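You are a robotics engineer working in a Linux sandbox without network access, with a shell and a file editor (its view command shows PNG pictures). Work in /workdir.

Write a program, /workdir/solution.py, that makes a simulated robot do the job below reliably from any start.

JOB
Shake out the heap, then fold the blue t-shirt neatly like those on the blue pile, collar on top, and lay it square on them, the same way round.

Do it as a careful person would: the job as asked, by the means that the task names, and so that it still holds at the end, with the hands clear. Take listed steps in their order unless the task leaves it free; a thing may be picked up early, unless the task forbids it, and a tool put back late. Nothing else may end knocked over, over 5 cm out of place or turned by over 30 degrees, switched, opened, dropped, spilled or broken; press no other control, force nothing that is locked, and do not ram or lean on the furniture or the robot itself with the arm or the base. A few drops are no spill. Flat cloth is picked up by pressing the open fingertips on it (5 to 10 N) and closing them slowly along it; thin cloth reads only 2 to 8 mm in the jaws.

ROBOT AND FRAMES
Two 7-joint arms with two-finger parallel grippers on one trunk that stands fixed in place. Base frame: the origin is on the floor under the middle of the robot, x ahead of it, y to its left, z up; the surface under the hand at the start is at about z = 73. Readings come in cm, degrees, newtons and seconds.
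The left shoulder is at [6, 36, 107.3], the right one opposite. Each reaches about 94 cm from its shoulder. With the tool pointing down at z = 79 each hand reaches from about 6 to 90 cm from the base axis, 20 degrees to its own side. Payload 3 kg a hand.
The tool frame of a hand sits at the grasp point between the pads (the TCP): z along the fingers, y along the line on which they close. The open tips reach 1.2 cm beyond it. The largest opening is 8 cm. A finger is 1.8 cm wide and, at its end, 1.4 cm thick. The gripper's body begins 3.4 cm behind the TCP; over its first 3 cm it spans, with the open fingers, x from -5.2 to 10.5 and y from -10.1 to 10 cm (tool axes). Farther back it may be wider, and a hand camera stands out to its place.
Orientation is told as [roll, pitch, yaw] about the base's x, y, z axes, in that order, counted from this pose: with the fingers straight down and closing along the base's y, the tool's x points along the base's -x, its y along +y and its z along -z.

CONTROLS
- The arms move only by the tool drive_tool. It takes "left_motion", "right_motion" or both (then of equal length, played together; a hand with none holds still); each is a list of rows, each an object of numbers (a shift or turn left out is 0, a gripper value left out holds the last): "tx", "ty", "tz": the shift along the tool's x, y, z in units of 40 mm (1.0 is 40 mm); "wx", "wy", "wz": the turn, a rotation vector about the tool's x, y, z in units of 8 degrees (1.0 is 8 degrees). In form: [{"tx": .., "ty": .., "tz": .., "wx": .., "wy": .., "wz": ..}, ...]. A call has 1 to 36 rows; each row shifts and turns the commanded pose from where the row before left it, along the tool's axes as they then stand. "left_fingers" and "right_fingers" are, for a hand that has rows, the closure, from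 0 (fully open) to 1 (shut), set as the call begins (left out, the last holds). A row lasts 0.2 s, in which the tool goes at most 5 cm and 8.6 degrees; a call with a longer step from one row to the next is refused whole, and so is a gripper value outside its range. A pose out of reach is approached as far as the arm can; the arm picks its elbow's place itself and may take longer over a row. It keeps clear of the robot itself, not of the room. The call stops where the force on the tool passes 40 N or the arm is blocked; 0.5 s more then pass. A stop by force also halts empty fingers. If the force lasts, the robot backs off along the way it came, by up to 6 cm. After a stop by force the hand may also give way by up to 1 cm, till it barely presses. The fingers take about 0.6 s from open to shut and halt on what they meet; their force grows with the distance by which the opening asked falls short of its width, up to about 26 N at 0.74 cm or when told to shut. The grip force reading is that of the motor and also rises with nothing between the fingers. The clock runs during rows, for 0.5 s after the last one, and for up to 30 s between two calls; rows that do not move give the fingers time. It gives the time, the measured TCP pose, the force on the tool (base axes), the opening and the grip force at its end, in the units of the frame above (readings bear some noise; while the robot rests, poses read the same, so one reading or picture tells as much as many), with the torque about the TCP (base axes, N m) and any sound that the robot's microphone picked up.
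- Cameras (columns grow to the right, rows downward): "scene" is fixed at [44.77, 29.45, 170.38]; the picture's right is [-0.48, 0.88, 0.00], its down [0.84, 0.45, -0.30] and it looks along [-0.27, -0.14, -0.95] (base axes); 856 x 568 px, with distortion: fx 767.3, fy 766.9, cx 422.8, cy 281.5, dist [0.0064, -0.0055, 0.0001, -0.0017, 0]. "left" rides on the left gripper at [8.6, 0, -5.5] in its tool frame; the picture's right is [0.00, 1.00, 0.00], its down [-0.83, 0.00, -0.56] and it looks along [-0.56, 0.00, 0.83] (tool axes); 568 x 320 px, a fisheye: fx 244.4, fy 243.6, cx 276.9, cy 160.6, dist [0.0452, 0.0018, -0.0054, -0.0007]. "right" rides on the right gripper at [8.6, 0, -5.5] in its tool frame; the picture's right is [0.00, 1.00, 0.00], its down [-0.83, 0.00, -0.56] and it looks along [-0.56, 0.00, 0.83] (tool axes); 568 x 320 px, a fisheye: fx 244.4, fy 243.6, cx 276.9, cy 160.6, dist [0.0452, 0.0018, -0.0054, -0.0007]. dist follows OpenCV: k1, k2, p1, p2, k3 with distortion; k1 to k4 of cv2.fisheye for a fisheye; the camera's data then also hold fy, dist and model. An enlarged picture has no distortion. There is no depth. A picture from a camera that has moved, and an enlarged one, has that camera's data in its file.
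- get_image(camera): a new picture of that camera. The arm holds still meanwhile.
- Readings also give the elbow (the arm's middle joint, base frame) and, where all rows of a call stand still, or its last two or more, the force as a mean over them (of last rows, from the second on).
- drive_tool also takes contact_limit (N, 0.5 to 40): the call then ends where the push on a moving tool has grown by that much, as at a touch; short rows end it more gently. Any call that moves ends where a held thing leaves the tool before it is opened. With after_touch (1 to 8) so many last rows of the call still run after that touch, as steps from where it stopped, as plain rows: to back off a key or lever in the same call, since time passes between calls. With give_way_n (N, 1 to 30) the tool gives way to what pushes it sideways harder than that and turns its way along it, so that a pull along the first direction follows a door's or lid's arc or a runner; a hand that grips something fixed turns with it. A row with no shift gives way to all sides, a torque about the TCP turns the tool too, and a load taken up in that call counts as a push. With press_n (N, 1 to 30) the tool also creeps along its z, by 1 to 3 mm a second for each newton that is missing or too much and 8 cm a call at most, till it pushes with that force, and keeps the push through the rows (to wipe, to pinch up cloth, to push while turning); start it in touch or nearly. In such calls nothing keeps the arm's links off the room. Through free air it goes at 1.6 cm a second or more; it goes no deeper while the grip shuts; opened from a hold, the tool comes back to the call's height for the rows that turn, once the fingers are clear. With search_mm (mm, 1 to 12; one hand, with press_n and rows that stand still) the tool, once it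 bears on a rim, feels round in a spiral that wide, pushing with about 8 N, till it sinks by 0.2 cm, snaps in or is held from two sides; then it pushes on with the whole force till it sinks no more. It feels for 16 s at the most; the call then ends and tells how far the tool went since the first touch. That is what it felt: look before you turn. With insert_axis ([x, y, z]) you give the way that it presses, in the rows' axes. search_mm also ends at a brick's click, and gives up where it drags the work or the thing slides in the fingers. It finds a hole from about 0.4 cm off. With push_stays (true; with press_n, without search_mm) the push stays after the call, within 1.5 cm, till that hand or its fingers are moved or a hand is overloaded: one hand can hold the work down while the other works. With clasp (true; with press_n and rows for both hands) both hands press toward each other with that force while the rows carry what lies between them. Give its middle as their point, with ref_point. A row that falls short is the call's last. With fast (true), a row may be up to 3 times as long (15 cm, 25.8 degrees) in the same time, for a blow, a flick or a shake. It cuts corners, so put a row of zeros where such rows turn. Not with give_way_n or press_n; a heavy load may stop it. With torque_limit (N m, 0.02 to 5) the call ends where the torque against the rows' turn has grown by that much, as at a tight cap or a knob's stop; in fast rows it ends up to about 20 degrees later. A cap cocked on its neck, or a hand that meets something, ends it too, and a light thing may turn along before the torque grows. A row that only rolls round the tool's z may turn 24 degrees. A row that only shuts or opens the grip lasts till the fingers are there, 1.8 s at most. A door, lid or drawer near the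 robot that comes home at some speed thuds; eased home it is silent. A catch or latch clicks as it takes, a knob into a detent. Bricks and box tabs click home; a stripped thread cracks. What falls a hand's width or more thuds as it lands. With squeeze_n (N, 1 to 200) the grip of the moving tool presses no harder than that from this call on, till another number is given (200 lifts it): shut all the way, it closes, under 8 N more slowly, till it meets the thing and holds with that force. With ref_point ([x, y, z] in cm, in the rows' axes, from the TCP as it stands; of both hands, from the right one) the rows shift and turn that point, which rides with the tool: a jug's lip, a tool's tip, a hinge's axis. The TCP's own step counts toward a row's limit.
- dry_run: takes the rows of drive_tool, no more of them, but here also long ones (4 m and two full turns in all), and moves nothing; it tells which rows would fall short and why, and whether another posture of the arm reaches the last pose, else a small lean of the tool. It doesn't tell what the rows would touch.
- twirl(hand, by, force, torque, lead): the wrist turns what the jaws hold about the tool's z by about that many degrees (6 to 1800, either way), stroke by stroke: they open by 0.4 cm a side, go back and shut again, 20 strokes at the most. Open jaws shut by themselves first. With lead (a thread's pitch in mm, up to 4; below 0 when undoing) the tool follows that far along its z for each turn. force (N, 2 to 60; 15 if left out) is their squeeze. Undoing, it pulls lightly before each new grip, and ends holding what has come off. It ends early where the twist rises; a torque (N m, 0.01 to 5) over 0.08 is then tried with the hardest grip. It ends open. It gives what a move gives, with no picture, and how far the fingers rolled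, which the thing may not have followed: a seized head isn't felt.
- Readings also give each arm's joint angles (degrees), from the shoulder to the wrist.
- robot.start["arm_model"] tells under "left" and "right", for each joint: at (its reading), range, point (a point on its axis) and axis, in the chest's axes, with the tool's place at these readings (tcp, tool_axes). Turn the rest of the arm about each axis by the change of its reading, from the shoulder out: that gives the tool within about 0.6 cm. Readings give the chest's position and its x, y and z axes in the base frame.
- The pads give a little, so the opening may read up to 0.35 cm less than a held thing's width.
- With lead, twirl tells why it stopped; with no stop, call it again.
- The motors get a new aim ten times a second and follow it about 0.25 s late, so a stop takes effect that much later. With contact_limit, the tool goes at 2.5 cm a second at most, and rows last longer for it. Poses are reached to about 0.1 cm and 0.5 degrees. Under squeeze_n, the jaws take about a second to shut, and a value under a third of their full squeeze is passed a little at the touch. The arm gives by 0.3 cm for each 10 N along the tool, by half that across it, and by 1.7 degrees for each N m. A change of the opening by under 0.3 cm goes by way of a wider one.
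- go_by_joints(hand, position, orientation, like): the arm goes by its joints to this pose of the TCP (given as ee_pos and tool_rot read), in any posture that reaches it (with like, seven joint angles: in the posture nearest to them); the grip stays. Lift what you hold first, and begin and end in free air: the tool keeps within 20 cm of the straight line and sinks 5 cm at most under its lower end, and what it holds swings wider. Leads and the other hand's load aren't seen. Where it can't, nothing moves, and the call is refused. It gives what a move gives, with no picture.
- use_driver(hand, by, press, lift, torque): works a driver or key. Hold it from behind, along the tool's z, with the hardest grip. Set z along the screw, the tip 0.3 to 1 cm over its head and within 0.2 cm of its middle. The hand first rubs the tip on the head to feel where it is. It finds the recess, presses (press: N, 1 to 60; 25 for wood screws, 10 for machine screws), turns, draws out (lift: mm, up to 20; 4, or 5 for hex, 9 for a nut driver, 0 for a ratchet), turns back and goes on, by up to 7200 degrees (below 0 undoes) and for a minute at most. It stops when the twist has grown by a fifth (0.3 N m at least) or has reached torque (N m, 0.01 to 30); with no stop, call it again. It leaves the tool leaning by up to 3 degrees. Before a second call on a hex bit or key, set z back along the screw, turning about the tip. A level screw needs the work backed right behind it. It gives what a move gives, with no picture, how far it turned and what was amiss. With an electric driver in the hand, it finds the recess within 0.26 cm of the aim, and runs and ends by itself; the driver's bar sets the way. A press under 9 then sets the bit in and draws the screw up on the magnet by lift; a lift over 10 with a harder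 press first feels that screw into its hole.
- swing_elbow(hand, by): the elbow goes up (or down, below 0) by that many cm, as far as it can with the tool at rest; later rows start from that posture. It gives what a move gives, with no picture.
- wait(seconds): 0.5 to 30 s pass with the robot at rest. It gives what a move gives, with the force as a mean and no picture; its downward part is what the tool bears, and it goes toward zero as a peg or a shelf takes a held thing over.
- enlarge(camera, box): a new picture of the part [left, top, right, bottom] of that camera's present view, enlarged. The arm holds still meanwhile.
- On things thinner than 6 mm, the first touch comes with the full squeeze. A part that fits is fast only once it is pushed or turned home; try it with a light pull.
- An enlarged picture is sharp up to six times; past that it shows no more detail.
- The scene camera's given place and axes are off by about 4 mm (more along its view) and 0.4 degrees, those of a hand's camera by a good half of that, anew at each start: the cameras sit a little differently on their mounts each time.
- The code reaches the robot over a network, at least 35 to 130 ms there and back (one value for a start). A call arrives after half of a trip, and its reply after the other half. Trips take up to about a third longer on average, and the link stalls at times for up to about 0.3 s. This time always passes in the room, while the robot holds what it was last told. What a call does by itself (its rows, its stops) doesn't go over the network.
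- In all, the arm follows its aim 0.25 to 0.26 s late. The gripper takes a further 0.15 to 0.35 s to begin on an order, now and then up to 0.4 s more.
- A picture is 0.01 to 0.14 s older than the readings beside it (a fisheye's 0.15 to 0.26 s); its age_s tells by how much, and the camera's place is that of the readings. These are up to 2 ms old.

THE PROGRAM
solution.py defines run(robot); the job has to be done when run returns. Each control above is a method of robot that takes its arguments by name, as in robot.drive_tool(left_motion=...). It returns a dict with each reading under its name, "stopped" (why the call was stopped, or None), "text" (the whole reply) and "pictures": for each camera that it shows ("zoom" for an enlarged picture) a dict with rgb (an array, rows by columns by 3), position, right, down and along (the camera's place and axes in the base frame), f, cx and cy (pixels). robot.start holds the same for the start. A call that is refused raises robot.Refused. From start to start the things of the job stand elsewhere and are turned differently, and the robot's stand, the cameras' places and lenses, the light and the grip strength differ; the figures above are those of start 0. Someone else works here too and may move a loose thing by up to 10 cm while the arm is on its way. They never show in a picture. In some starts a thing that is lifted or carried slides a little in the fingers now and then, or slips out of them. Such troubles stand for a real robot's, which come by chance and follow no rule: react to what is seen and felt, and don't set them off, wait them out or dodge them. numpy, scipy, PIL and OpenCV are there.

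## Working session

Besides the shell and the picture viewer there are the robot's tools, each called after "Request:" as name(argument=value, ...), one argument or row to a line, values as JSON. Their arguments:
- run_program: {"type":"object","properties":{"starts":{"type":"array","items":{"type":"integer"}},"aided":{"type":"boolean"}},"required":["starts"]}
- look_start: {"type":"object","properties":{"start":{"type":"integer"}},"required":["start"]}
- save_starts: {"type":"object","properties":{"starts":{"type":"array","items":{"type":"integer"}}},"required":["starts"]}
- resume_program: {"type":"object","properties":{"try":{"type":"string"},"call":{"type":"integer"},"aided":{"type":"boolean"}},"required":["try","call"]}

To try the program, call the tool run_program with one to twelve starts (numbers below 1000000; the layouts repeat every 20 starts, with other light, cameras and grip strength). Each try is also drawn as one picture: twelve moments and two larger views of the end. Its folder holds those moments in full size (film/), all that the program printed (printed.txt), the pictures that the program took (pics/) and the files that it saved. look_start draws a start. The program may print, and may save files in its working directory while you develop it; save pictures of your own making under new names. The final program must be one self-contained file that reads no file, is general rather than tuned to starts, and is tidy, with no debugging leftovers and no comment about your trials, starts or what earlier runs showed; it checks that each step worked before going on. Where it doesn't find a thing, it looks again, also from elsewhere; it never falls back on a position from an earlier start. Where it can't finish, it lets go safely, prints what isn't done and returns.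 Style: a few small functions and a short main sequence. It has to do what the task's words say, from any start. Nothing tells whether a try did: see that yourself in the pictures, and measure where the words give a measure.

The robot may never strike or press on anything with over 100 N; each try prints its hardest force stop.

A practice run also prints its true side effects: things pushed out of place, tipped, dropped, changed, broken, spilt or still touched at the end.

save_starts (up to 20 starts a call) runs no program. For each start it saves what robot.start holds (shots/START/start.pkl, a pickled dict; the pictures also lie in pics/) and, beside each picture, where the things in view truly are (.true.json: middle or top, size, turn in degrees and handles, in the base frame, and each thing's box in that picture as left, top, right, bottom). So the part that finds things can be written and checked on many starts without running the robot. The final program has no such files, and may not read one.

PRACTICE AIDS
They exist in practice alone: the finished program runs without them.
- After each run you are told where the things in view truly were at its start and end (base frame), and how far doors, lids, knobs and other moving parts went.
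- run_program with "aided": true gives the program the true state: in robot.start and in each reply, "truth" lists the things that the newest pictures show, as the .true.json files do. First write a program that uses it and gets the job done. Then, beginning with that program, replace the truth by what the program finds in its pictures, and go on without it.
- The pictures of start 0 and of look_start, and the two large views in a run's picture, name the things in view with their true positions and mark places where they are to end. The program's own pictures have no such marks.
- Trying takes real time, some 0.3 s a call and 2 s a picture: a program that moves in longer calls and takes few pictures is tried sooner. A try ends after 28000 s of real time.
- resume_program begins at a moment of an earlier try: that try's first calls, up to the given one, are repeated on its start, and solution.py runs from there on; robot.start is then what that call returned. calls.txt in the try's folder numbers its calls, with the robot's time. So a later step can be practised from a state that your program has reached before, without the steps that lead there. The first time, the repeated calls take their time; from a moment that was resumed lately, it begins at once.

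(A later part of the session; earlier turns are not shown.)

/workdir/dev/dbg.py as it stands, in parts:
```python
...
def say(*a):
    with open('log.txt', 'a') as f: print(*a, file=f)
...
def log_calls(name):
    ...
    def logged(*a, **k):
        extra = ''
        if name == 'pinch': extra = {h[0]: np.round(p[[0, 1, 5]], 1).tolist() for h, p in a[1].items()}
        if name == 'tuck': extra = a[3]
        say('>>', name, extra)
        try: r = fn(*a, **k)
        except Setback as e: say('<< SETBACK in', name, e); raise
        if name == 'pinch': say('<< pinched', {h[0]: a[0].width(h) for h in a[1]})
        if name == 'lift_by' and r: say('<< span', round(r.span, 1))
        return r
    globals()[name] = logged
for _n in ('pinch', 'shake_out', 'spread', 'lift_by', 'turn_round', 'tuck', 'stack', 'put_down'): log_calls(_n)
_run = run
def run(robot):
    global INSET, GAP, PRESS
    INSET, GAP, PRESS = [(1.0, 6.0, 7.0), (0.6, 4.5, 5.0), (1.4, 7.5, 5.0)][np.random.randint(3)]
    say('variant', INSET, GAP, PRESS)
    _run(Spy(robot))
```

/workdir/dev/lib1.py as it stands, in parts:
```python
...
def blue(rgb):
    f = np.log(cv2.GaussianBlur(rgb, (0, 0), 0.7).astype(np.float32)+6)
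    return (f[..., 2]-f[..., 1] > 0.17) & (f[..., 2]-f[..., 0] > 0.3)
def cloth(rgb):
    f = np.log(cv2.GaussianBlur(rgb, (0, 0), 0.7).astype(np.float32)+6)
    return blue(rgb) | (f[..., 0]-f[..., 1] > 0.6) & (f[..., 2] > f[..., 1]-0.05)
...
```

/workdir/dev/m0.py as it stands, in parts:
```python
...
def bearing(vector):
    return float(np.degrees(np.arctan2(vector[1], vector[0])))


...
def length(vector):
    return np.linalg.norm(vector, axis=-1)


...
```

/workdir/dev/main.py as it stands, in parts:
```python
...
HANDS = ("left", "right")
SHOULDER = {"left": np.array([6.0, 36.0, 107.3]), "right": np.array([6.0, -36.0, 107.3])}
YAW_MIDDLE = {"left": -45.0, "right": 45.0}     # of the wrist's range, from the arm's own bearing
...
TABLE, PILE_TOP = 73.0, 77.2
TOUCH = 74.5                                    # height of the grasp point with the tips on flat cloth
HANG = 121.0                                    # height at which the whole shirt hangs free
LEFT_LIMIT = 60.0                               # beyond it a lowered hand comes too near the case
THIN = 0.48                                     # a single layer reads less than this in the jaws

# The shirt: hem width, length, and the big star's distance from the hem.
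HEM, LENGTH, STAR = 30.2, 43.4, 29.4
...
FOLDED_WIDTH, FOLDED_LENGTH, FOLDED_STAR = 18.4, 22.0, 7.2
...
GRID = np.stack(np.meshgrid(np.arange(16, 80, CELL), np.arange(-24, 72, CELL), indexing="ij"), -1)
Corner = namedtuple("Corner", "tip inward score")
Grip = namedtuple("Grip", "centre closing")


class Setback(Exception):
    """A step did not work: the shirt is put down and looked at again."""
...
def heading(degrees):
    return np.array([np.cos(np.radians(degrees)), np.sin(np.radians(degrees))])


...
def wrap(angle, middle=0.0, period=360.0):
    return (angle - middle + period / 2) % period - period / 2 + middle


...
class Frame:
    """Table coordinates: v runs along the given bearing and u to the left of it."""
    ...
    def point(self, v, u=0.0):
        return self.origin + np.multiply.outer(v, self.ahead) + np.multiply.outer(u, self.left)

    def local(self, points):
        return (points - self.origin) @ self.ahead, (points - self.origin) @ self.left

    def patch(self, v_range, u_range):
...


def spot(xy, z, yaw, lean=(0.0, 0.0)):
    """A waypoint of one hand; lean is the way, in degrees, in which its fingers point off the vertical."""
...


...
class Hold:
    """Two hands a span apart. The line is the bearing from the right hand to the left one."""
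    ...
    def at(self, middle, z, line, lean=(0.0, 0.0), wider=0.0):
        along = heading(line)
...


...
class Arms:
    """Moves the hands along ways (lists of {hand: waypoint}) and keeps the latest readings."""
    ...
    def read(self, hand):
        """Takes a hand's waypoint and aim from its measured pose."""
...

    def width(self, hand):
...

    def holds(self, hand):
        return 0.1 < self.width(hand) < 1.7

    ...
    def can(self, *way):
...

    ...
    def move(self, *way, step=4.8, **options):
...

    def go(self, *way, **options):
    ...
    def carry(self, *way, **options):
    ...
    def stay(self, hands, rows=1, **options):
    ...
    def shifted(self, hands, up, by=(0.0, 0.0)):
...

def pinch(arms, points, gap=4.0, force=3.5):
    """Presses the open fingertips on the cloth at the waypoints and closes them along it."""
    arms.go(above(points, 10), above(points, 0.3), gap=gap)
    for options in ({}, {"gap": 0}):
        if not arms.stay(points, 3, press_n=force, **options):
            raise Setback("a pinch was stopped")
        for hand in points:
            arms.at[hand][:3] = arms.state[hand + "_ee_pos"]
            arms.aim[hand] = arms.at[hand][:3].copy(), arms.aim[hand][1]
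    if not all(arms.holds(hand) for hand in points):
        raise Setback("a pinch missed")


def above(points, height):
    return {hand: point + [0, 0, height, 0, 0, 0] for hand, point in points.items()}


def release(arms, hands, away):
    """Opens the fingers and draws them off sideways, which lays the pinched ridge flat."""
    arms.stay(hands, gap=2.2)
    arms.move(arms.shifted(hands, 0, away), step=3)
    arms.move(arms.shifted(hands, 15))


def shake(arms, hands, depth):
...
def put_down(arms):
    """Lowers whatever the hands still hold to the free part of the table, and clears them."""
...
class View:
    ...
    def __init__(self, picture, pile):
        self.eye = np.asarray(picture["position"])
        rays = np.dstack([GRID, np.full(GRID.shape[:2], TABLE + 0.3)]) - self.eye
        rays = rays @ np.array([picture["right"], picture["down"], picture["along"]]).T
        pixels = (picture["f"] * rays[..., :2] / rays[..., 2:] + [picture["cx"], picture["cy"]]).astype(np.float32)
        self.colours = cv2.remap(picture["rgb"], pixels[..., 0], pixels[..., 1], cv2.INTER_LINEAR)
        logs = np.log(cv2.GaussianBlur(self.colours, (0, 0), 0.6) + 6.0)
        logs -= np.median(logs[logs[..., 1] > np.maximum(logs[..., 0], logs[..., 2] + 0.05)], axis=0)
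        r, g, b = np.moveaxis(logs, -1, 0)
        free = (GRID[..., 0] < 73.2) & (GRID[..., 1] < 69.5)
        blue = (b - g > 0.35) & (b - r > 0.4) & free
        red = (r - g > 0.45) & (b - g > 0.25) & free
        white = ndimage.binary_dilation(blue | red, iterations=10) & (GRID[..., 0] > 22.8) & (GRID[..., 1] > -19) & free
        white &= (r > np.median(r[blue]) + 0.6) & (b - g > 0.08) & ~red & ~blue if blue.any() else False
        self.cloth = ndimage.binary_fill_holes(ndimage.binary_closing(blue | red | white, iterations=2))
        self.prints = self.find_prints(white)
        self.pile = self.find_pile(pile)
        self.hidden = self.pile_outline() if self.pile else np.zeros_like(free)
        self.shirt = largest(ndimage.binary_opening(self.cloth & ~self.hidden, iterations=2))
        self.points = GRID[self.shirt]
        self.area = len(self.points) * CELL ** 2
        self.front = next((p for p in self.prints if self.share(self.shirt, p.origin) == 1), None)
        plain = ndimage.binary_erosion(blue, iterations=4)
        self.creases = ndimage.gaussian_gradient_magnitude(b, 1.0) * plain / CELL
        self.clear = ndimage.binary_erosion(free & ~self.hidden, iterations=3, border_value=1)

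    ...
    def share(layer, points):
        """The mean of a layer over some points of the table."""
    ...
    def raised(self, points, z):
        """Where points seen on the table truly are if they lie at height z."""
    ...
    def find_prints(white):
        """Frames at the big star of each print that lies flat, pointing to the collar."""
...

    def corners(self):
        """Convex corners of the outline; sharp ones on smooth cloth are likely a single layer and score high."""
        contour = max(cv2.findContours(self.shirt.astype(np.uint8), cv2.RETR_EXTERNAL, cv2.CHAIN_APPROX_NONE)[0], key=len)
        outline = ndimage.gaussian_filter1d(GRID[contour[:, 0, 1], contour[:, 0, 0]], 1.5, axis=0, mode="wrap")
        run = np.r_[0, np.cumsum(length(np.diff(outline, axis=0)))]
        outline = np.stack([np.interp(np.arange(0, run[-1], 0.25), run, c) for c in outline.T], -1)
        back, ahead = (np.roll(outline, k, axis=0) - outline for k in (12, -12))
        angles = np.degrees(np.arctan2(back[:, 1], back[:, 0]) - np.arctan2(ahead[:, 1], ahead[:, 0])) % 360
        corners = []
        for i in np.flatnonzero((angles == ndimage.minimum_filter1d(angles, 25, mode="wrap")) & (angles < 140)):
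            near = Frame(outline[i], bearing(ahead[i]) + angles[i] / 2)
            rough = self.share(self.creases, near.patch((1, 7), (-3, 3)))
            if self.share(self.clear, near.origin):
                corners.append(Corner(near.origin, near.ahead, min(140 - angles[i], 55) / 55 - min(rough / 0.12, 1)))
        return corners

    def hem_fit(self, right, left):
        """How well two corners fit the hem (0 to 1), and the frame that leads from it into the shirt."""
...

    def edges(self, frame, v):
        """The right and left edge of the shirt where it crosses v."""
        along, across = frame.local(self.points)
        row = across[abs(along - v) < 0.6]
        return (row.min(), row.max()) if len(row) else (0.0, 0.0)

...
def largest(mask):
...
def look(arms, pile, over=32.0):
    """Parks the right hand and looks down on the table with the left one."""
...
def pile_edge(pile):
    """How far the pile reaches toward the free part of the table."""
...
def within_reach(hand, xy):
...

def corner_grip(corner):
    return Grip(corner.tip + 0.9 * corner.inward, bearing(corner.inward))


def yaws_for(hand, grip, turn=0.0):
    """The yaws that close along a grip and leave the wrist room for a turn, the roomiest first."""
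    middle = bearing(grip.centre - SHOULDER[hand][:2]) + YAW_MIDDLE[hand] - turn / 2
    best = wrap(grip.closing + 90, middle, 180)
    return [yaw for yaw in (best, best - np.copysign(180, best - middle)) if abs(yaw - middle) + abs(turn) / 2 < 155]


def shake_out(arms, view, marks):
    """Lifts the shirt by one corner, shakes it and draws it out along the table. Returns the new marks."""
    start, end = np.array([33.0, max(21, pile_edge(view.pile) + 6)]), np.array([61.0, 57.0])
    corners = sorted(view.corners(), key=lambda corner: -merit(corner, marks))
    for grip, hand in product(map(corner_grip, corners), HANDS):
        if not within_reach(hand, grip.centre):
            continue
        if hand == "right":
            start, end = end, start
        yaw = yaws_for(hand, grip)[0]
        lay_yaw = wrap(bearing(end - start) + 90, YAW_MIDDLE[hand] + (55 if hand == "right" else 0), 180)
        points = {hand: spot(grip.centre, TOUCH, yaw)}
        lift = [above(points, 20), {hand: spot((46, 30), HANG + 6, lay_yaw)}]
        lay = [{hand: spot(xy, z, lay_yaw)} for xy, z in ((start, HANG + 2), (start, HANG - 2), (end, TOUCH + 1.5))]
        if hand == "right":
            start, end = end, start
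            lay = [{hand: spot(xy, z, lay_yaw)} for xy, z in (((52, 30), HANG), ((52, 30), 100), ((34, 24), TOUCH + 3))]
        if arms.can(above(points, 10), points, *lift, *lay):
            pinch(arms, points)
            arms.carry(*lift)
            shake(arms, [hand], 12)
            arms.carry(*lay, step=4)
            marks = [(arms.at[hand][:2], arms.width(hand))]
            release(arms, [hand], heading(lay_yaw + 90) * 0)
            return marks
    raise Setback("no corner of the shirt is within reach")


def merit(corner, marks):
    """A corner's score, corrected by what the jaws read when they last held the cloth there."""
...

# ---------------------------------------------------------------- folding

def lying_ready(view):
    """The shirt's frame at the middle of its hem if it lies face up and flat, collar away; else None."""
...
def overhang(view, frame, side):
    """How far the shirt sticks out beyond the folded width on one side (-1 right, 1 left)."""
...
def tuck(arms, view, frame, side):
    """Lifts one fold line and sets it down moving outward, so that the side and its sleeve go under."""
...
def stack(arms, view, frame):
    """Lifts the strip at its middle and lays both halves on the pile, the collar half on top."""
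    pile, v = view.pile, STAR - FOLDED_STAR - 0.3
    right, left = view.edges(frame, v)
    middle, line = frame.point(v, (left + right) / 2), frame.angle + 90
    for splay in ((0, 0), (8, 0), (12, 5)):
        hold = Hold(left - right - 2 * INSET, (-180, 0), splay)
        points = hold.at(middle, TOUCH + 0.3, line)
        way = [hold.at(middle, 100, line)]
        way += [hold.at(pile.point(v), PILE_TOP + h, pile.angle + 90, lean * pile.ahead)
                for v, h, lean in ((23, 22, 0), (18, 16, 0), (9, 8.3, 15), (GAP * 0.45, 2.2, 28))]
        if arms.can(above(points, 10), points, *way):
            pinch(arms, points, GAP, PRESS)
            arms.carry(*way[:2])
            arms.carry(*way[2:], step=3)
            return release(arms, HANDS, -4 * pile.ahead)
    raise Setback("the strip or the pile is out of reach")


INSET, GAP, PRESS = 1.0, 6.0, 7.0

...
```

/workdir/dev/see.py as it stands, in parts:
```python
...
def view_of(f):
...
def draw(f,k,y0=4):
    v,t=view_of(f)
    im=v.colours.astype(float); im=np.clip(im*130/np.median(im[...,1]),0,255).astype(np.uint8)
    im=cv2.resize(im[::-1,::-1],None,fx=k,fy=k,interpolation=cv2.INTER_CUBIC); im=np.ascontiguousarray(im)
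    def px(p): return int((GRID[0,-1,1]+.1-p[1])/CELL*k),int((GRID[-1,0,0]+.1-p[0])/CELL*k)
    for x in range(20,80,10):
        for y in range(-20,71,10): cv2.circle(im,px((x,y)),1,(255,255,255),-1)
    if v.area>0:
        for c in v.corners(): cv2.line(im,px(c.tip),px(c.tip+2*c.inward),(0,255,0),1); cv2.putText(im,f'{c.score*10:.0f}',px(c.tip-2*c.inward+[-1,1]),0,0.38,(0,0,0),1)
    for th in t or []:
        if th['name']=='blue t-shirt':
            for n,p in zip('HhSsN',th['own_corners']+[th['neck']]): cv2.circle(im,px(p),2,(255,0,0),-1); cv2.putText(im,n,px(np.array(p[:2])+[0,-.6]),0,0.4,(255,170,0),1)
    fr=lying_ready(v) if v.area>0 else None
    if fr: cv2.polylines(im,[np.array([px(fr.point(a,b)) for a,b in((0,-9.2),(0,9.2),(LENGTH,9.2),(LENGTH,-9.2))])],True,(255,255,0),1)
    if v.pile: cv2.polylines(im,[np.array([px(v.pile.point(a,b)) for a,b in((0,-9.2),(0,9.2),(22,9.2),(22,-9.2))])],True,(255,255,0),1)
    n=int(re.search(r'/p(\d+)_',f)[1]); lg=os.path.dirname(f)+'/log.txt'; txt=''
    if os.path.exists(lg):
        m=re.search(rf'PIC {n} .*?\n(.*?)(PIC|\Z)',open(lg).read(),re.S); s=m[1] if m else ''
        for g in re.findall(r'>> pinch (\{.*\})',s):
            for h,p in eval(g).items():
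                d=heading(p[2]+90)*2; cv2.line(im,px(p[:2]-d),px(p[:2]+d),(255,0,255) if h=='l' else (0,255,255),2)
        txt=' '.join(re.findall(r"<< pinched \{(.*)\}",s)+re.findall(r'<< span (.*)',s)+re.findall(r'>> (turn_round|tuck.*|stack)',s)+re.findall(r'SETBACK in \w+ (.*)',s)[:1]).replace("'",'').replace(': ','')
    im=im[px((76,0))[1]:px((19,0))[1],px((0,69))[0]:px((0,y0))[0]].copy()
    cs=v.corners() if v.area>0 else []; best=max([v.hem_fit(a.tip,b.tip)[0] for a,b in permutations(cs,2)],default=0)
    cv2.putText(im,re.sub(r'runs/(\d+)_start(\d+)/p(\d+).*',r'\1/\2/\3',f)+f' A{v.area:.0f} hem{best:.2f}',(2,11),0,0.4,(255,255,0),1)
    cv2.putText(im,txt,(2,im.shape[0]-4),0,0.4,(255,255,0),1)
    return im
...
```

View /workdir/dev/t.png

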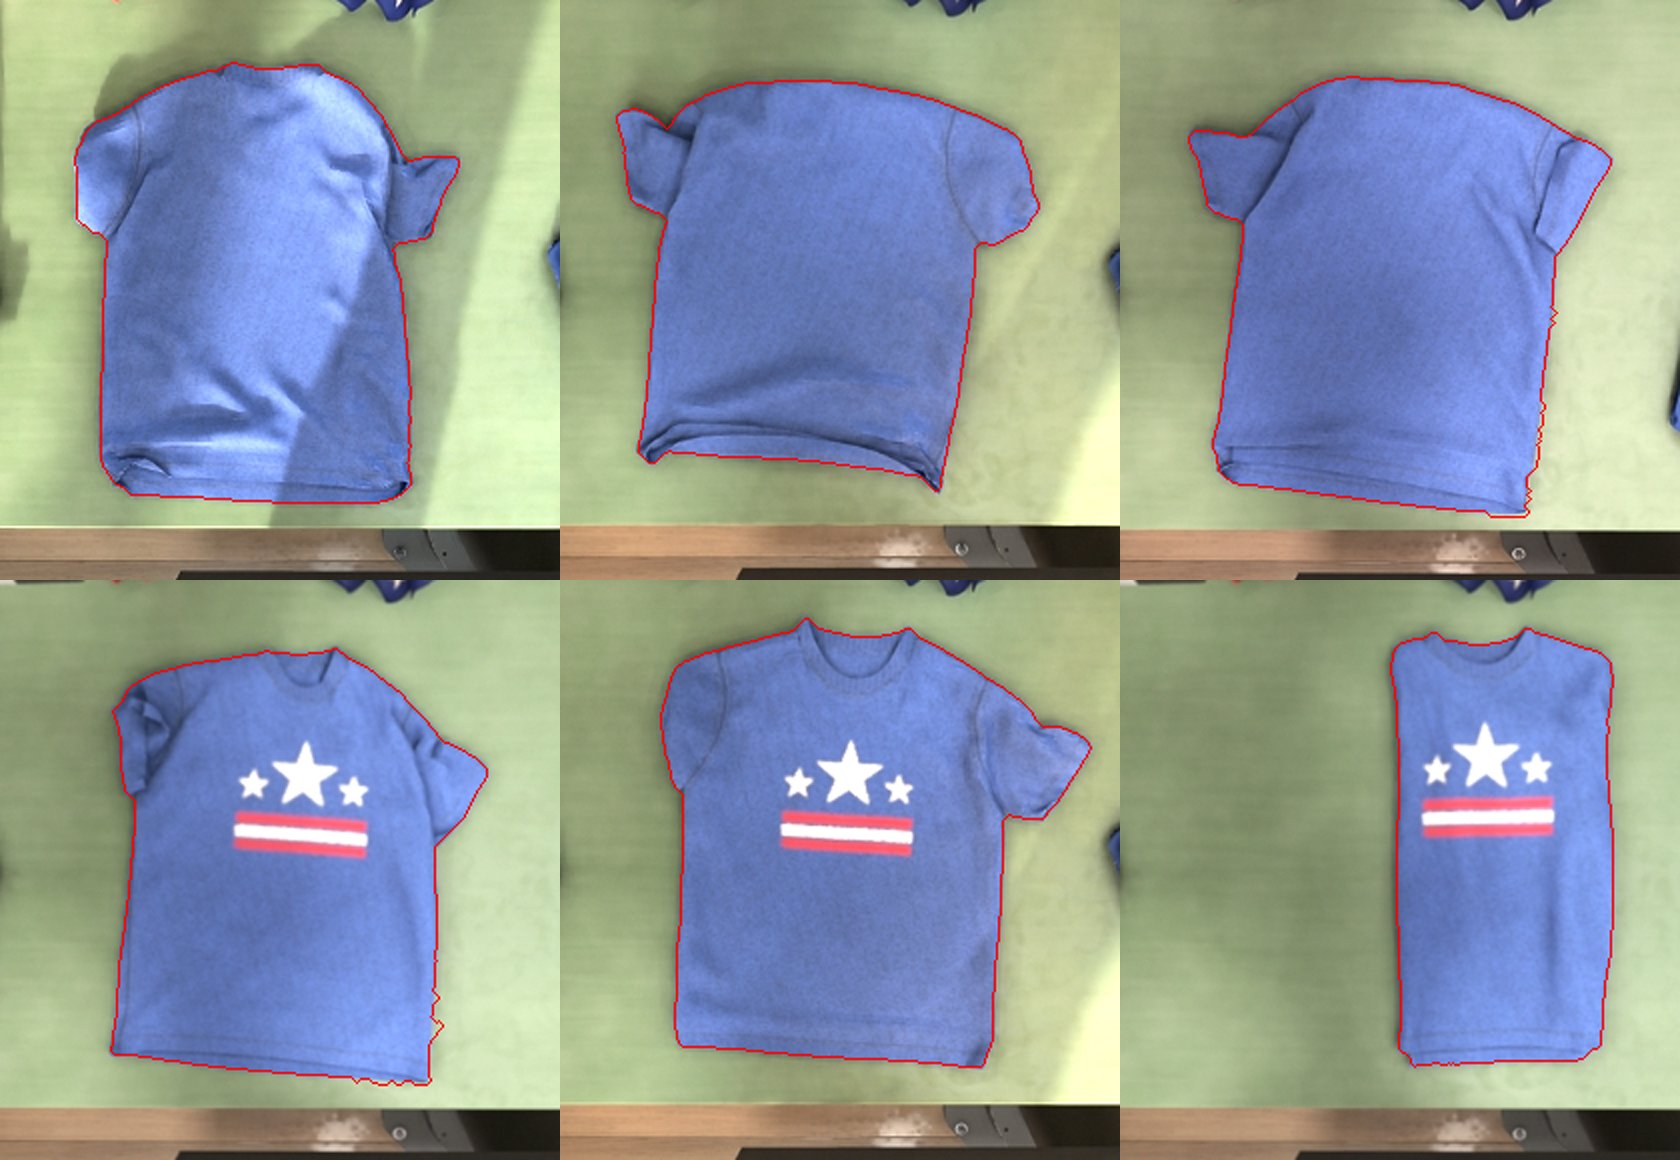

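```bash
cd /workdir; cat > /tmp/d.py <<'E'
import sys,glob,pickle,warnings; sys.path.insert(0,'dev'); warnings.simplefilter('ignore')
from see import *
rows=[]; W=[]; T=[]
for f in sorted(glob.glob('runs/026_*/p*.pkl')):
    v,t=view_of(f); s=[x for x in t if x['name']=='blue t-shirt'][0]
    K=np.array(s['own_corners'])[:,:2]
    contour = max(cv2.findContours(v.shirt.astype(np.uint8), cv2.RETR_EXTERNAL, cv2.CHAIN_APPROX_NONE)[0], key=len)
    o = ndimage.gaussian_filter1d(GRID[contour[:, 0, 1], contour[:, 0, 0]], 1.5, axis=0, mode="wrap")
    run = np.r_[0, np.cumsum(length(np.diff(o, axis=0)))]
    o = np.stack([np.interp(np.arange(0, run[-1], 0.25), run, c) for c in o.T], -1)
    def ang(k):
        b,a=(np.roll(o,j,axis=0)-o for j in(k,-k)); return np.degrees(np.arctan2(b[:,1],b[:,0])-np.arctan2(a[:,1],a[:,0]))%360,a
    a1,_=ang(6);a3,ah=ang(14); a6,_=ang(32)
    cen=v.points.mean(0); rad=length(o-cen)
    if v.area<420: continue
    for i in np.flatnonzero((a3==ndimage.minimum_filter1d(a3,25,mode='wrap'))&(a3<150)):
        near=Frame(o[i],bearing(ah[i])+a3[i]/2); rough=v.share(v.creases,near.patch((1,7),(-3,3)))
        d=length(K-o[i]); lab=(d[:2].min()<3.5) or (d[2:].min()<3.5); lab2=lab or (d[2:].min()<9 and a3[i]<125)
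        rows.append((a1[i],a3[i],a6[i],rough,rad[i]/rad.max(),lab,lab2,v.area))
    logs = np.log(cv2.GaussianBlur(v.colours, (0, 0), 0.6) + 6.0)
    logs -= np.median(logs[logs[..., 1] > np.maximum(logs[..., 0], logs[..., 2] + 0.05)], axis=0)
    r,g,b=np.moveaxis(logs,-1,0)
    if v.front:
        m=length(GRID-v.front.origin)<1; W.append([np.median((b-g)[m]),np.median((r-g)[m]),np.median(g[m])])
    tab=~ndimage.binary_dilation(v.cloth,iterations=4)&(GRID[...,0]>23.5)&(GRID[...,0]<72)&(GRID[...,1]<62)&(GRID[...,1]>-10)
    T.append([*np.percentile((b-g)[tab],[99,99.9]),*np.percentile((r-g)[tab],[99,99.9])])
R=np.array(rows,float); pickle.dump(R,open('/tmp/R.pkl','wb')); print(R.shape,R[:,5].mean(),R[:,6].mean())
print(np.round(W,2)); print(np.round(np.percentile(T,[50,90,100],axis=0),2))
from scipy.optimize import minimize
def fit(cols,y):
    X=np.c_[R[:,cols],np.ones(len(R))]; sd=np.r_[R[:,cols].std(0),1]; Z=X/sd
    f=lambda w:np.logaddexp(0,-(2*y-1)*(Z@w)).mean(); w=minimize(f,np.zeros(Z.shape[1])).x
    print(cols,round(f(w),3),round((((Z@w)>0)==y).mean(),3),np.round(w/sd,3))
for y in (R[:,5],R[:,6]):
    for cols in([1],[1,3],[1,4],[2,4],[1,3,4],[1,2,3,4],[0,1,2,3,4]): fit(cols,y)
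E
python /tmp/d.py
```

```text
(745, 8) 0.436241610738255 0.5449664429530201
[[0.26 0.09 0.51]
 [0.21 0.06 0.52]
 [0.15 0.14 0.43]
 [0.18 0.12 0.61]
 [0.16 0.15 0.69]
 [0.17 0.15 0.6 ]
 [0.18 0.14 0.61]
 [0.21 0.07 0.51]
 [0.25 0.06 0.58]
 [0.26 0.06 0.61]]
[[0.06 0.08 0.03 0.04]
 [0.07 0.09 0.06 0.14]
 [0.1  0.12 0.11 0.23]]
[1] 0.543 0.75 [-0.061  6.83 ]
[1, 3] 0.542 0.756 [-0.061 -1.175  6.942]
[1, 4] 0.49 0.803 [-0.043  5.743  0.076]
[2, 4] 0.419 0.828 [-0.062  0.306  6.487]
[1, 3, 4] 0.486 0.797 [-0.041 -3.712  6.037  0.065]
[1, 2, 3, 4] 0.416 0.821 [-3.000e-03 -5.900e-02 -3.585e+00  6.820e-01  6.647e+00]
[0, 1, 2, 3, 4] 0.408 0.838 [-0.027  0.018 -0.064 -3.145  0.955  7.989]
[1] 0.468 0.804 [-0.09  10.903]
[1, 3] 0.467 0.805 [-0.09   1.538 10.752]
[1, 4] 0.445 0.832 [-0.076  3.725  6.344]
[2, 4] 0.499 0.773 [-0.039  1.812  3.43 ]
[1, 3, 4] 0.445 0.834 [-0.076 -0.278  3.747  6.349]
[1, 2, 3, 4] 0.44 0.824 [-0.066 -0.013  0.047  2.449  7.705]
[0, 1, 2, 3, 4] 0.44 0.824 [ 1.000e-03 -6.700e-02 -1.300e-02  1.200e-02  2.438e+00  7.656e+00]
```

```bash
cd /workdir; cp dev/main.py dev/main_v1.py; cat > /tmp/edit.py <<'E'
import re
s=open('dev/main.py').read()
def between(a,b,new):
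    global s
    i=s.index(a); j=s.index(b,i) if b else len(s); s=s[:i]+new+s[j:]
def rep(a,b):
    global s
    assert s.count(a)==1,(a,s.count(a)); s=s.replace(a,b)

rep('''THIN = 0.48                                     # a single layer reads less than this in the jaws
''','''LINE = 84.0                                     # bearing from the right hand to the left one while laying
''')
rep('''Grip = namedtuple("Grip", "centre closing")
''','''Grip = namedtuple("Grip", "centre inward")
Hem = namedtuple("Hem", "fit frame span")
''')
between('def pinch(','def above(','''def pinch(arms, points, deeper=None, least=0.17, gap=4.0, force=3.5):
    """Presses the open fingertips on the cloth at the waypoints and closes them along it.

    A hand that catches less than the least thickness tries again, harder and deeper in the cloth."""
    hands = list(points)
    arms.go(above(points, 10), above(points, 0.3), gap=gap)
    for retry in range(3):
        if retry:
            points = {h: points[h] + np.r_[deeper[h] if deeper else (0, 0), 0, 0, 0, 0]
                      for h in points if arms.width(h) < least}
            if not points:
                break
            arms.stay(points, gap=gap)
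            arms.go(arms.shifted(points, 3), above(points, 3), above(points, 0.3))
        for options in ({}, {"gap": 0}):
            if not arms.stay(points, 3, press_n=force + 1.5 * retry, **options):
                raise Setback("a pinch was stopped")
            for hand in points:
                arms.at[hand][:3] = arms.state[hand + "_ee_pos"]
                arms.aim[hand] = arms.at[hand][:3].copy(), arms.aim[hand][1]
    if not all(arms.holds(hand) for hand in hands):
        raise Setback("a pinch missed")


''')
rep('''    arms.move(arms.shifted(hands, 0, away), step=3)
''','''    if any(away):
        arms.move(arms.shifted(hands, 0, away), step=3)
''')
rep('def release(arms, hands, away):','def release(arms, hands, away=(0.0, 0.0)):')
between('        white = ndimage.binary_dilation','        self.pile = self.find_pile','''        pale = ndimage.binary_dilation(blue | red, iterations=10) & (GRID[..., 0] > 22.8) & (GRID[..., 1] > -19) & free
        pale &= (r > np.median(r[blue]) + 0.6) & (b - g > 0.05) & ~red & ~blue if blue.any() else False
        white = ndimage.binary_opening(pale & (b - g > 0.12), iterations=2)
        self.cloth = ndimage.binary_fill_holes(ndimage.binary_closing(blue | red | white, iterations=2))
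        self.red = red
        self.prints = self.find_prints(pale & self.cloth)
''')
between('    def corners(self):','    def edges(self','''    def outline(self):
        """The shirt's outline, a point every quarter of a centimetre."""
        contour = max(cv2.findContours(self.shirt.astype(np.uint8), cv2.RETR_EXTERNAL, cv2.CHAIN_APPROX_NONE)[0], key=len)
        outline = ndimage.gaussian_filter1d(GRID[contour[:, 0, 1], contour[:, 0, 0]], 1.5, axis=0, mode="wrap")
        run = np.r_[0, np.cumsum(length(np.diff(outline, axis=0)))]
        return np.stack([np.interp(np.arange(0, run[-1], 0.25), run, c) for c in outline.T], -1)

    def corners(self):
        """Corners of the outline; the more pointed, the likelier the tip of a sleeve or the end of the hem."""
        outline = self.outline()
        tips = outline @ [1, 1j]
        narrow, wide = (np.angle((np.roll(tips, k) - tips) / (np.roll(tips, -k) - tips), deg=True) % 360 for k in (12, 32))
        angles = 0.4 * narrow + 0.6 * wide
        corners = []
        for i in np.flatnonzero((angles == ndimage.minimum_filter1d(angles, 33, mode="wrap")) & (angles < 150)):
            inward = self.points[length(self.points - outline[i]) < 4].mean(0) - outline[i]
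            if self.share(self.clear, outline[i]):
                corners.append(Corner(outline[i], bearing(inward), (130 - max(angles[i], 75)) / 40))
        return corners

    def hem(self):
        """The end of the outline that fits the hem best, with a frame that leads from its middle to the collar."""
        outline, hems = self.outline(), []
        for angle in range(0, 360, 5):
            v, u = Frame((0, 0), angle).local(outline)
            right, left = (outline[np.argmax(np.where(v < v.min() + 10, side * u - v, -np.inf))] for side in (-1, 1))
            span, frame = length(left - right), Frame((left + right) / 2, bearing(left - right) - 90)
            if span > 20:
                side = max(span, HEM) / 2 + 1.5
                inside = self.share(self.shirt, frame.patch((1.5, 20), (1.5 - span / 2, span / 2 - 1.5)))
                beyond = self.share(self.shirt, frame.patch((-4.5, -1.5), (-side, side)))
                beside = max(self.share(self.shirt, frame.patch((0, 15), u)) for u in ((side, side + 3), (-side - 3, -side)))
                misfit = 4 * (1 - inside) + 2 * beyond + 1.5 * beside + abs(span - HEM + 0.7) / 16
                hems.append(Hem(1 - misfit, frame, span))
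        return max(hems, key=lambda hem: hem.fit, default=Hem(0, None, 0))

    def face(self, hem):
        """1 if the shirt lies face up, -1 if face down, 0 if the place of its print is covered."""
        if self.share(self.red, hem.frame.patch((16, 29), (-8, 8))) > 0.03:
            return 1
        return -1 if self.share(self.shirt, hem.frame.patch((34, 37), (-6, 6))) > 0.7 else 0

''')
between('def corner_grip(','# ---------------------------------------------------------------- folding','''def corner_grip(corner):
    return Grip(corner.tip + 1.3 * heading(corner.inward), corner.inward)


def hem_grip(hem, side):
    """The grip on the hem's right (-1) or left (1) end."""
    v, u = {0: (0.7, 1.9), 45: (1.0, 1.0), 90: (1.3, 1.0)}[HEM_ANGLE]
    return Grip(hem.frame.point(v, side * (hem.span / 2 - u)), hem.frame.angle - side * HEM_ANGLE)


def yaws_for(hand, grip, turns=(0.0,)):
    """The yaws that close along a grip and leave the wrist room for the turns to come, the roomiest first."""
    middle = bearing(grip.centre - SHOULDER[hand][:2]) + YAW_MIDDLE[hand]
    strain = {yaw: max(abs(yaw + turn - middle) for turn in (0, *turns))
              for yaw in wrap(grip.inward + 90, middle, 180) + np.array([-180, 0, 180])}
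    return [yaw for yaw in sorted(strain, key=strain.get) if strain[yaw] < 160]


def shake_out(arms, grips, pile, z=TOUCH):
    """Lifts the shirt at the first grip within reach, shakes it and draws it out along the table."""
    start, end = np.array([34.0, max(22, pile_edge(pile) + 7)]), np.array([61.0, 57.0])
    yaw = bearing(end - start) - 90
    lift = {"left": spot((46, 32), HANG + 6, yaw)}
    lay = [{"left": spot(xy, height, yaw)} for xy, height in ((start, HANG + 2), (start, HANG - 2), (end, TOUCH + 1.5))]
    for grip in grips:
        points = {"left": spot(grip.centre, z, yaws_for("left", grip)[0])}
        if within_reach("left", grip.centre) and arms.can(above(points, 10), points, above(points, 20), lift, *lay):
            pinch(arms, points, {"left": 1.3 * heading(grip.inward)})
            arms.carry(above(points, 20), lift)
            shake(arms, ["left"], 12)
            arms.carry(*lay, step=4)
            return release(arms, ["left"])
    raise Setback("no part of the shirt is within reach")


def single_grips(view):
    """Grips for one hand: the corners, the most pointed first, and last the shirt's middle."""
    corners = sorted(view.corners(), key=lambda corner: np.random.normal(-corner.score, 0.1))
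    return [*map(corner_grip, corners), Grip(view.points.mean(0), 0)]


def paired_grips(view, last):
    """Grips for both hands, the most promising first, each with whether the shirt would land face down.

    The hem is best. Next come two pointed corners far apart, but not those that were held last."""
    hem, plans = view.hem(), []
    if hem.fit > 0.6:
        for side in (-1, 1):
            face_down = view.face(hem) == -side
            plans.append((10 - face_down, {"left": hem_grip(hem, side), "right": hem_grip(hem, -side)}, face_down))
    for right, left in permutations(view.corners(), 2):
        span = length(left.tip - right.tip)
        score = np.random.normal(right.score + left.score + min(span, 44) / 10, 0.15)
        score -= 3 * all(any(length(corner.tip - xy) < 9 for xy in last) for corner in (right, left))
        score -= 2 * (hem.fit > 0.6 and any(hem.frame.local(corner.tip)[0] < 8 for corner in (right, left)))
        if span > 24:
            plans.append((score, {"left": corner_grip(left), "right": corner_grip(right)}, False))
    return [(grips, face_down) for _, grips, face_down in sorted(plans, key=lambda plan: -plan[0])
            if all(within_reach(hand, grips[hand].centre) for hand in HANDS)
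            and -20 < wrap(bearing(grips["left"].centre - grips["right"].centre), 90) < 195]


def lifting(hold, middle, line):
    """The way up to the hanging place; the hands turn while low, where the arms pass each other."""
    return [hold.at(middle, TOUCH + 3, line), hold.at((middle + (46, 34)) / 2, 88, np.clip(line, 50, 130)),
            hold.at((52, 38), HANG, LINE)]


def laying(hold, pile):
    """The way that draws a hanging shirt out toward the robot, the hands closing in where room is short."""
    room = LEFT_LIMIT - max(20, pile_edge(pile) + 5)
    frame = Frame((31, LEFT_LIMIT - room / 2), LINE - 90)
    steps = ((40, HANG - 2, 0), (40, HANG - 5.5, 0), (33, HANG - 11, 0), (15, TOUCH + 16, 0), (5, TOUCH + 5, 1), (0, TOUCH + 0.9, 1))
    return [hold.at(frame.point(v), z, LINE, wider=low * min(0, room - hold.span)) for v, z, low in steps]


def turning(hold, pile):
    """The way that sets a hanging hem down beside the pile, the right hand at its far end."""
    edge = max(21, pile_edge(pile) + 5)
    return [hold.at(xy, z, line) for xy, z, line in (((48, 36), 114, 130), ((46, edge + 14), 96, 175),
                                                     ((45, edge + 9), TOUCH + 7, 175), ((44, edge), TOUCH + 0.9, 175))]


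def lift_by(arms, grips, pile, onward):
    """Pinches two grips and hangs the shirt taut between the hands. Returns the hold, or None if out of reach."""
    between = grips["left"].centre - grips["right"].centre
    middle, line = grips["right"].centre + between / 2, wrap(bearing(between), 90)
    turns = [LINE - line] + [175 - line] * (onward is turning)
    for yaws in product(*(yaws_for(hand, grips[hand], turns) for hand in HANDS)):
        hold = Hold(length(between), np.array(yaws) - line)
        points = hold.at(middle, TOUCH, line)
        if arms.can(above(points, 10), points, *lifting(hold, middle, line), *onward(hold, pile)):
            pinch(arms, points, {hand: 1.3 * heading(grips[hand].inward) for hand in HANDS})
            hold.span = arms.span()
            arms.carry(*lifting(hold, middle, line))
            if arms.move(hold.at((52, 38), HANG, LINE, wider=56 - hold.span), step=1, contact_limit=2.5):
                raise Setback("the shirt did not come taut")
            hold.span = arms.span() - 0.9
            arms.carry(hold.at((52, 38), HANG, LINE))
            return hold
    return None


def turn_round(arms, hold, pile):
    """Sets the held hem down, pointing away from the robot, and takes it again with the hands exchanged."""
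    arms.carry(*turning(hold, pile))
    ends = [arms.at[hand][:2] for hand in HANDS]
    release(arms, HANDS, (0, -2))
    outline = look(arms, pile).outline()
    near, far = (outline[np.argmax(outline @ heading(175 + way) - 99 * (length(outline - end) > 7))]
                 for end, way in zip(ends, (45, 135)))
    hem = Hem(1, Frame((near + far) / 2, bearing(near - far) - 90), length(near - far))
    hold = abs(hem.span - HEM) < 6 and lift_by(arms, {"left": hem_grip(hem, -1), "right": hem_grip(hem, 1)}, pile, laying)
    if not hold:
        raise Setback("the hem could not be taken again")
    return hold


def spread(arms, view, last):
    """Holds the shirt by two corners, shakes it and lays it out. Returns where the hands let go."""
    for grips, face_down in paired_grips(view, last)[:8] if view.area > 420 else []:
        hold = lift_by(arms, grips, view.pile, turning if face_down else laying)
        if hold:
            if face_down:
                hold = turn_round(arms, hold, view.pile)
            shake(arms, HANDS, 7)
            way = laying(hold, view.pile)
            arms.carry(way[0])
            arms.carry(*way[1:], step=3.8)
            last = [arms.at[hand][:2] for hand in HANDS]
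            release(arms, HANDS, 2 * heading(LINE + 90))
            return last
    shake_out(arms, single_grips(view), view.pile)
    return []


''')
rep('''    def holds(self, hand):''','''    def span(self):
        return length(self.at["left"][:3] - self.at["right"][:3])

    def holds(self, hand):''')
rep("            pinch(arms, points, GAP, PRESS)","            pinch(arms, points, least=0.5, gap=GAP, force=PRESS)")
between('INSET, GAP, PRESS = 1.0',None,'''def lies_square(view, pile):
    """Whether the print on top sits as the pile's did and no cloth sticks out."""
    v, u = pile.local(view.raised(GRID[largest(view.cloth)], PILE_TOP + 0.5))
    excess = max(np.percentile(abs(v - FOLDED_LENGTH / 2), 99.5) - FOLDED_LENGTH / 2,
                 np.percentile(abs(u), 99.5) - FOLDED_WIDTH / 2)
    top = view.pile
    return top is not pile and length(top.origin - pile.origin) < 2.5 and abs(top.angle - pile.angle) < 8 and excess < 2.2


INSET, GAP, PRESS, HEM_ANGLE = 1.0, 6.0, 7.0, 45


def run(robot):
    arms = Arms(robot)
    view, last, tucks = look(arms, None), [], 0
    for _ in range(STEPS):
        pile = view.pile
        try:
            frame = lying_ready(view) if tucks < 4 and (tucks or view.area > 1280) else None
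            sides = [side for side in (-1, 1) if frame and overhang(view, frame, side) > 1.5]
            if not frame:
                tucks = 0
                last = spread(arms, view, last)
            elif sides:
                tucks += 1
                tuck(arms, view, frame, sides[0])
            else:
                stack(arms, view, frame)
                if lies_square(look(arms, pile, pile.point(FOLDED_LENGTH / 2)[1]), pile):
                    return
                shake_out(arms, [Grip(pile.point(FOLDED_LENGTH - 4, 6), pile.angle + 180)], pile, PILE_TOP + 3)
        except Setback as setback:
            print("setback:", setback)
            last = []
            put_down(arms)
        view = look(arms, pile)


STEPS = 14
''')
open('dev/main.py','w').write(s)

d=open('dev/dbg.py').read()
d=d.replace("if name == 'lift_by' and r:","if name == 'lies_square': say('<< square', r); r = False\n        if name == 'lift_by' and r:").replace("'stack', 'put_down')","'stack', 'put_down', 'lies_square')")
d=d.replace("        if name == 'tuck': extra = a[3]\n","""        if name == 'tuck': extra = a[3]
        if name == 'stack':
            global INSET, GAP, PRESS
            INSET, GAP, PRESS = [(1.0, 6.0, 7.0), (0.6, 4.5, 5.0), (1.4, 7.5, 5.0)][np.random.default_rng().integers(3)]; extra = (INSET, GAP, PRESS)
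        if name == 'spread':
            global HEM_ANGLE
            HEM_ANGLE = [45, 90][np.random.default_rng().integers(2)]; extra = HEM_ANGLE
""")
d=d.replace("""    global INSET, GAP, PRESS
    INSET, GAP, PRESS = [(1.0, 6.0, 7.0), (0.6, 4.5, 5.0), (1.4, 7.5, 5.0)][np.random.randint(3)]
    say('variant', INSET, GAP, PRESS)
""","")
open('dev/dbg.py','w').write(d)

e=open('dev/see.py').read()
e=e.replace("px(c.tip+2*c.inward)","px(c.tip+2*heading(c.inward))").replace("px(c.tip-2*c.inward+[-1,1])","px(c.tip-2*heading(c.inward)+[-1,1])")
e=e.replace("    cs=v.corners() if v.area>0 else []; best=max([v.hem_fit(a.tip,b.tip)[0] for a,b in permutations(cs,2)],default=0)\n","")
e=e.replace("    fr=lying_ready(v)","""    hem=v.hem() if v.area>0 else Hem(0,None,0); best=hem.fit; face=''
    if best>0.6: cv2.line(im,px(hem.frame.point(0,-hem.span/2)),px(hem.frame.point(0,hem.span/2)),(255,255,255),1); face=f' f{v.face(hem)}'
    fr=lying_ready(v)""")
e=e.replace("hem{best:.2f}'","h{best:.2f}'+face").replace("(turn_round|tuck.*|stack)","(turn_round|tuck.*|stack.*)").replace("re.findall(r'<< span (.*)',s)","re.findall(r'<< span (.*)',s)+re.findall(r'>> spread (.*)',s)")
e=e.replace("    im=im[px((76,0))","""    if os.environ.get('PLAN') and v.area>420:
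        last=[]
        if n>1:
            prev=re.search(rf'PIC {n-1} .*?\\n(.*?)(PIC|\\Z)',open(lg).read(),re.S)[1]; rl=re.findall(r'release<spread.*?\\|l \\[([-\\d.]+),([-\\d.]+).*?\\|r \\[([-\\d.]+),([-\\d.]+)',prev)
            if rl: last=list(np.array(rl[0],float).reshape(2,2))
        for g,fd in paired_grips(v,last)[:1]:
            for h in g: cv2.circle(im,px(g[h].centre),7,(255,0,255) if h=='left' else (0,255,255),2 if fd else 1)
    im=im[px((76,0))""")
open('dev/see.py','w').write(e)
E
python /tmp/edit.py && PLAN=1 python dev/see.py 7 0.85 $(for x in 40/02 40/03 40/04 40/08 40/10 40/11 41/03 41/12 42/02 43/02 43/04 43/05 43/06 43/09 44/02 44/03 44/11 45/03 45/04 45/07 46/04 46/05 46/09 47/07 47/08 48/08 48/09 49/10; do echo runs/026_start${x%/*}/p${x#*/}_left.pkl; done)
```

```text
(no output)
```

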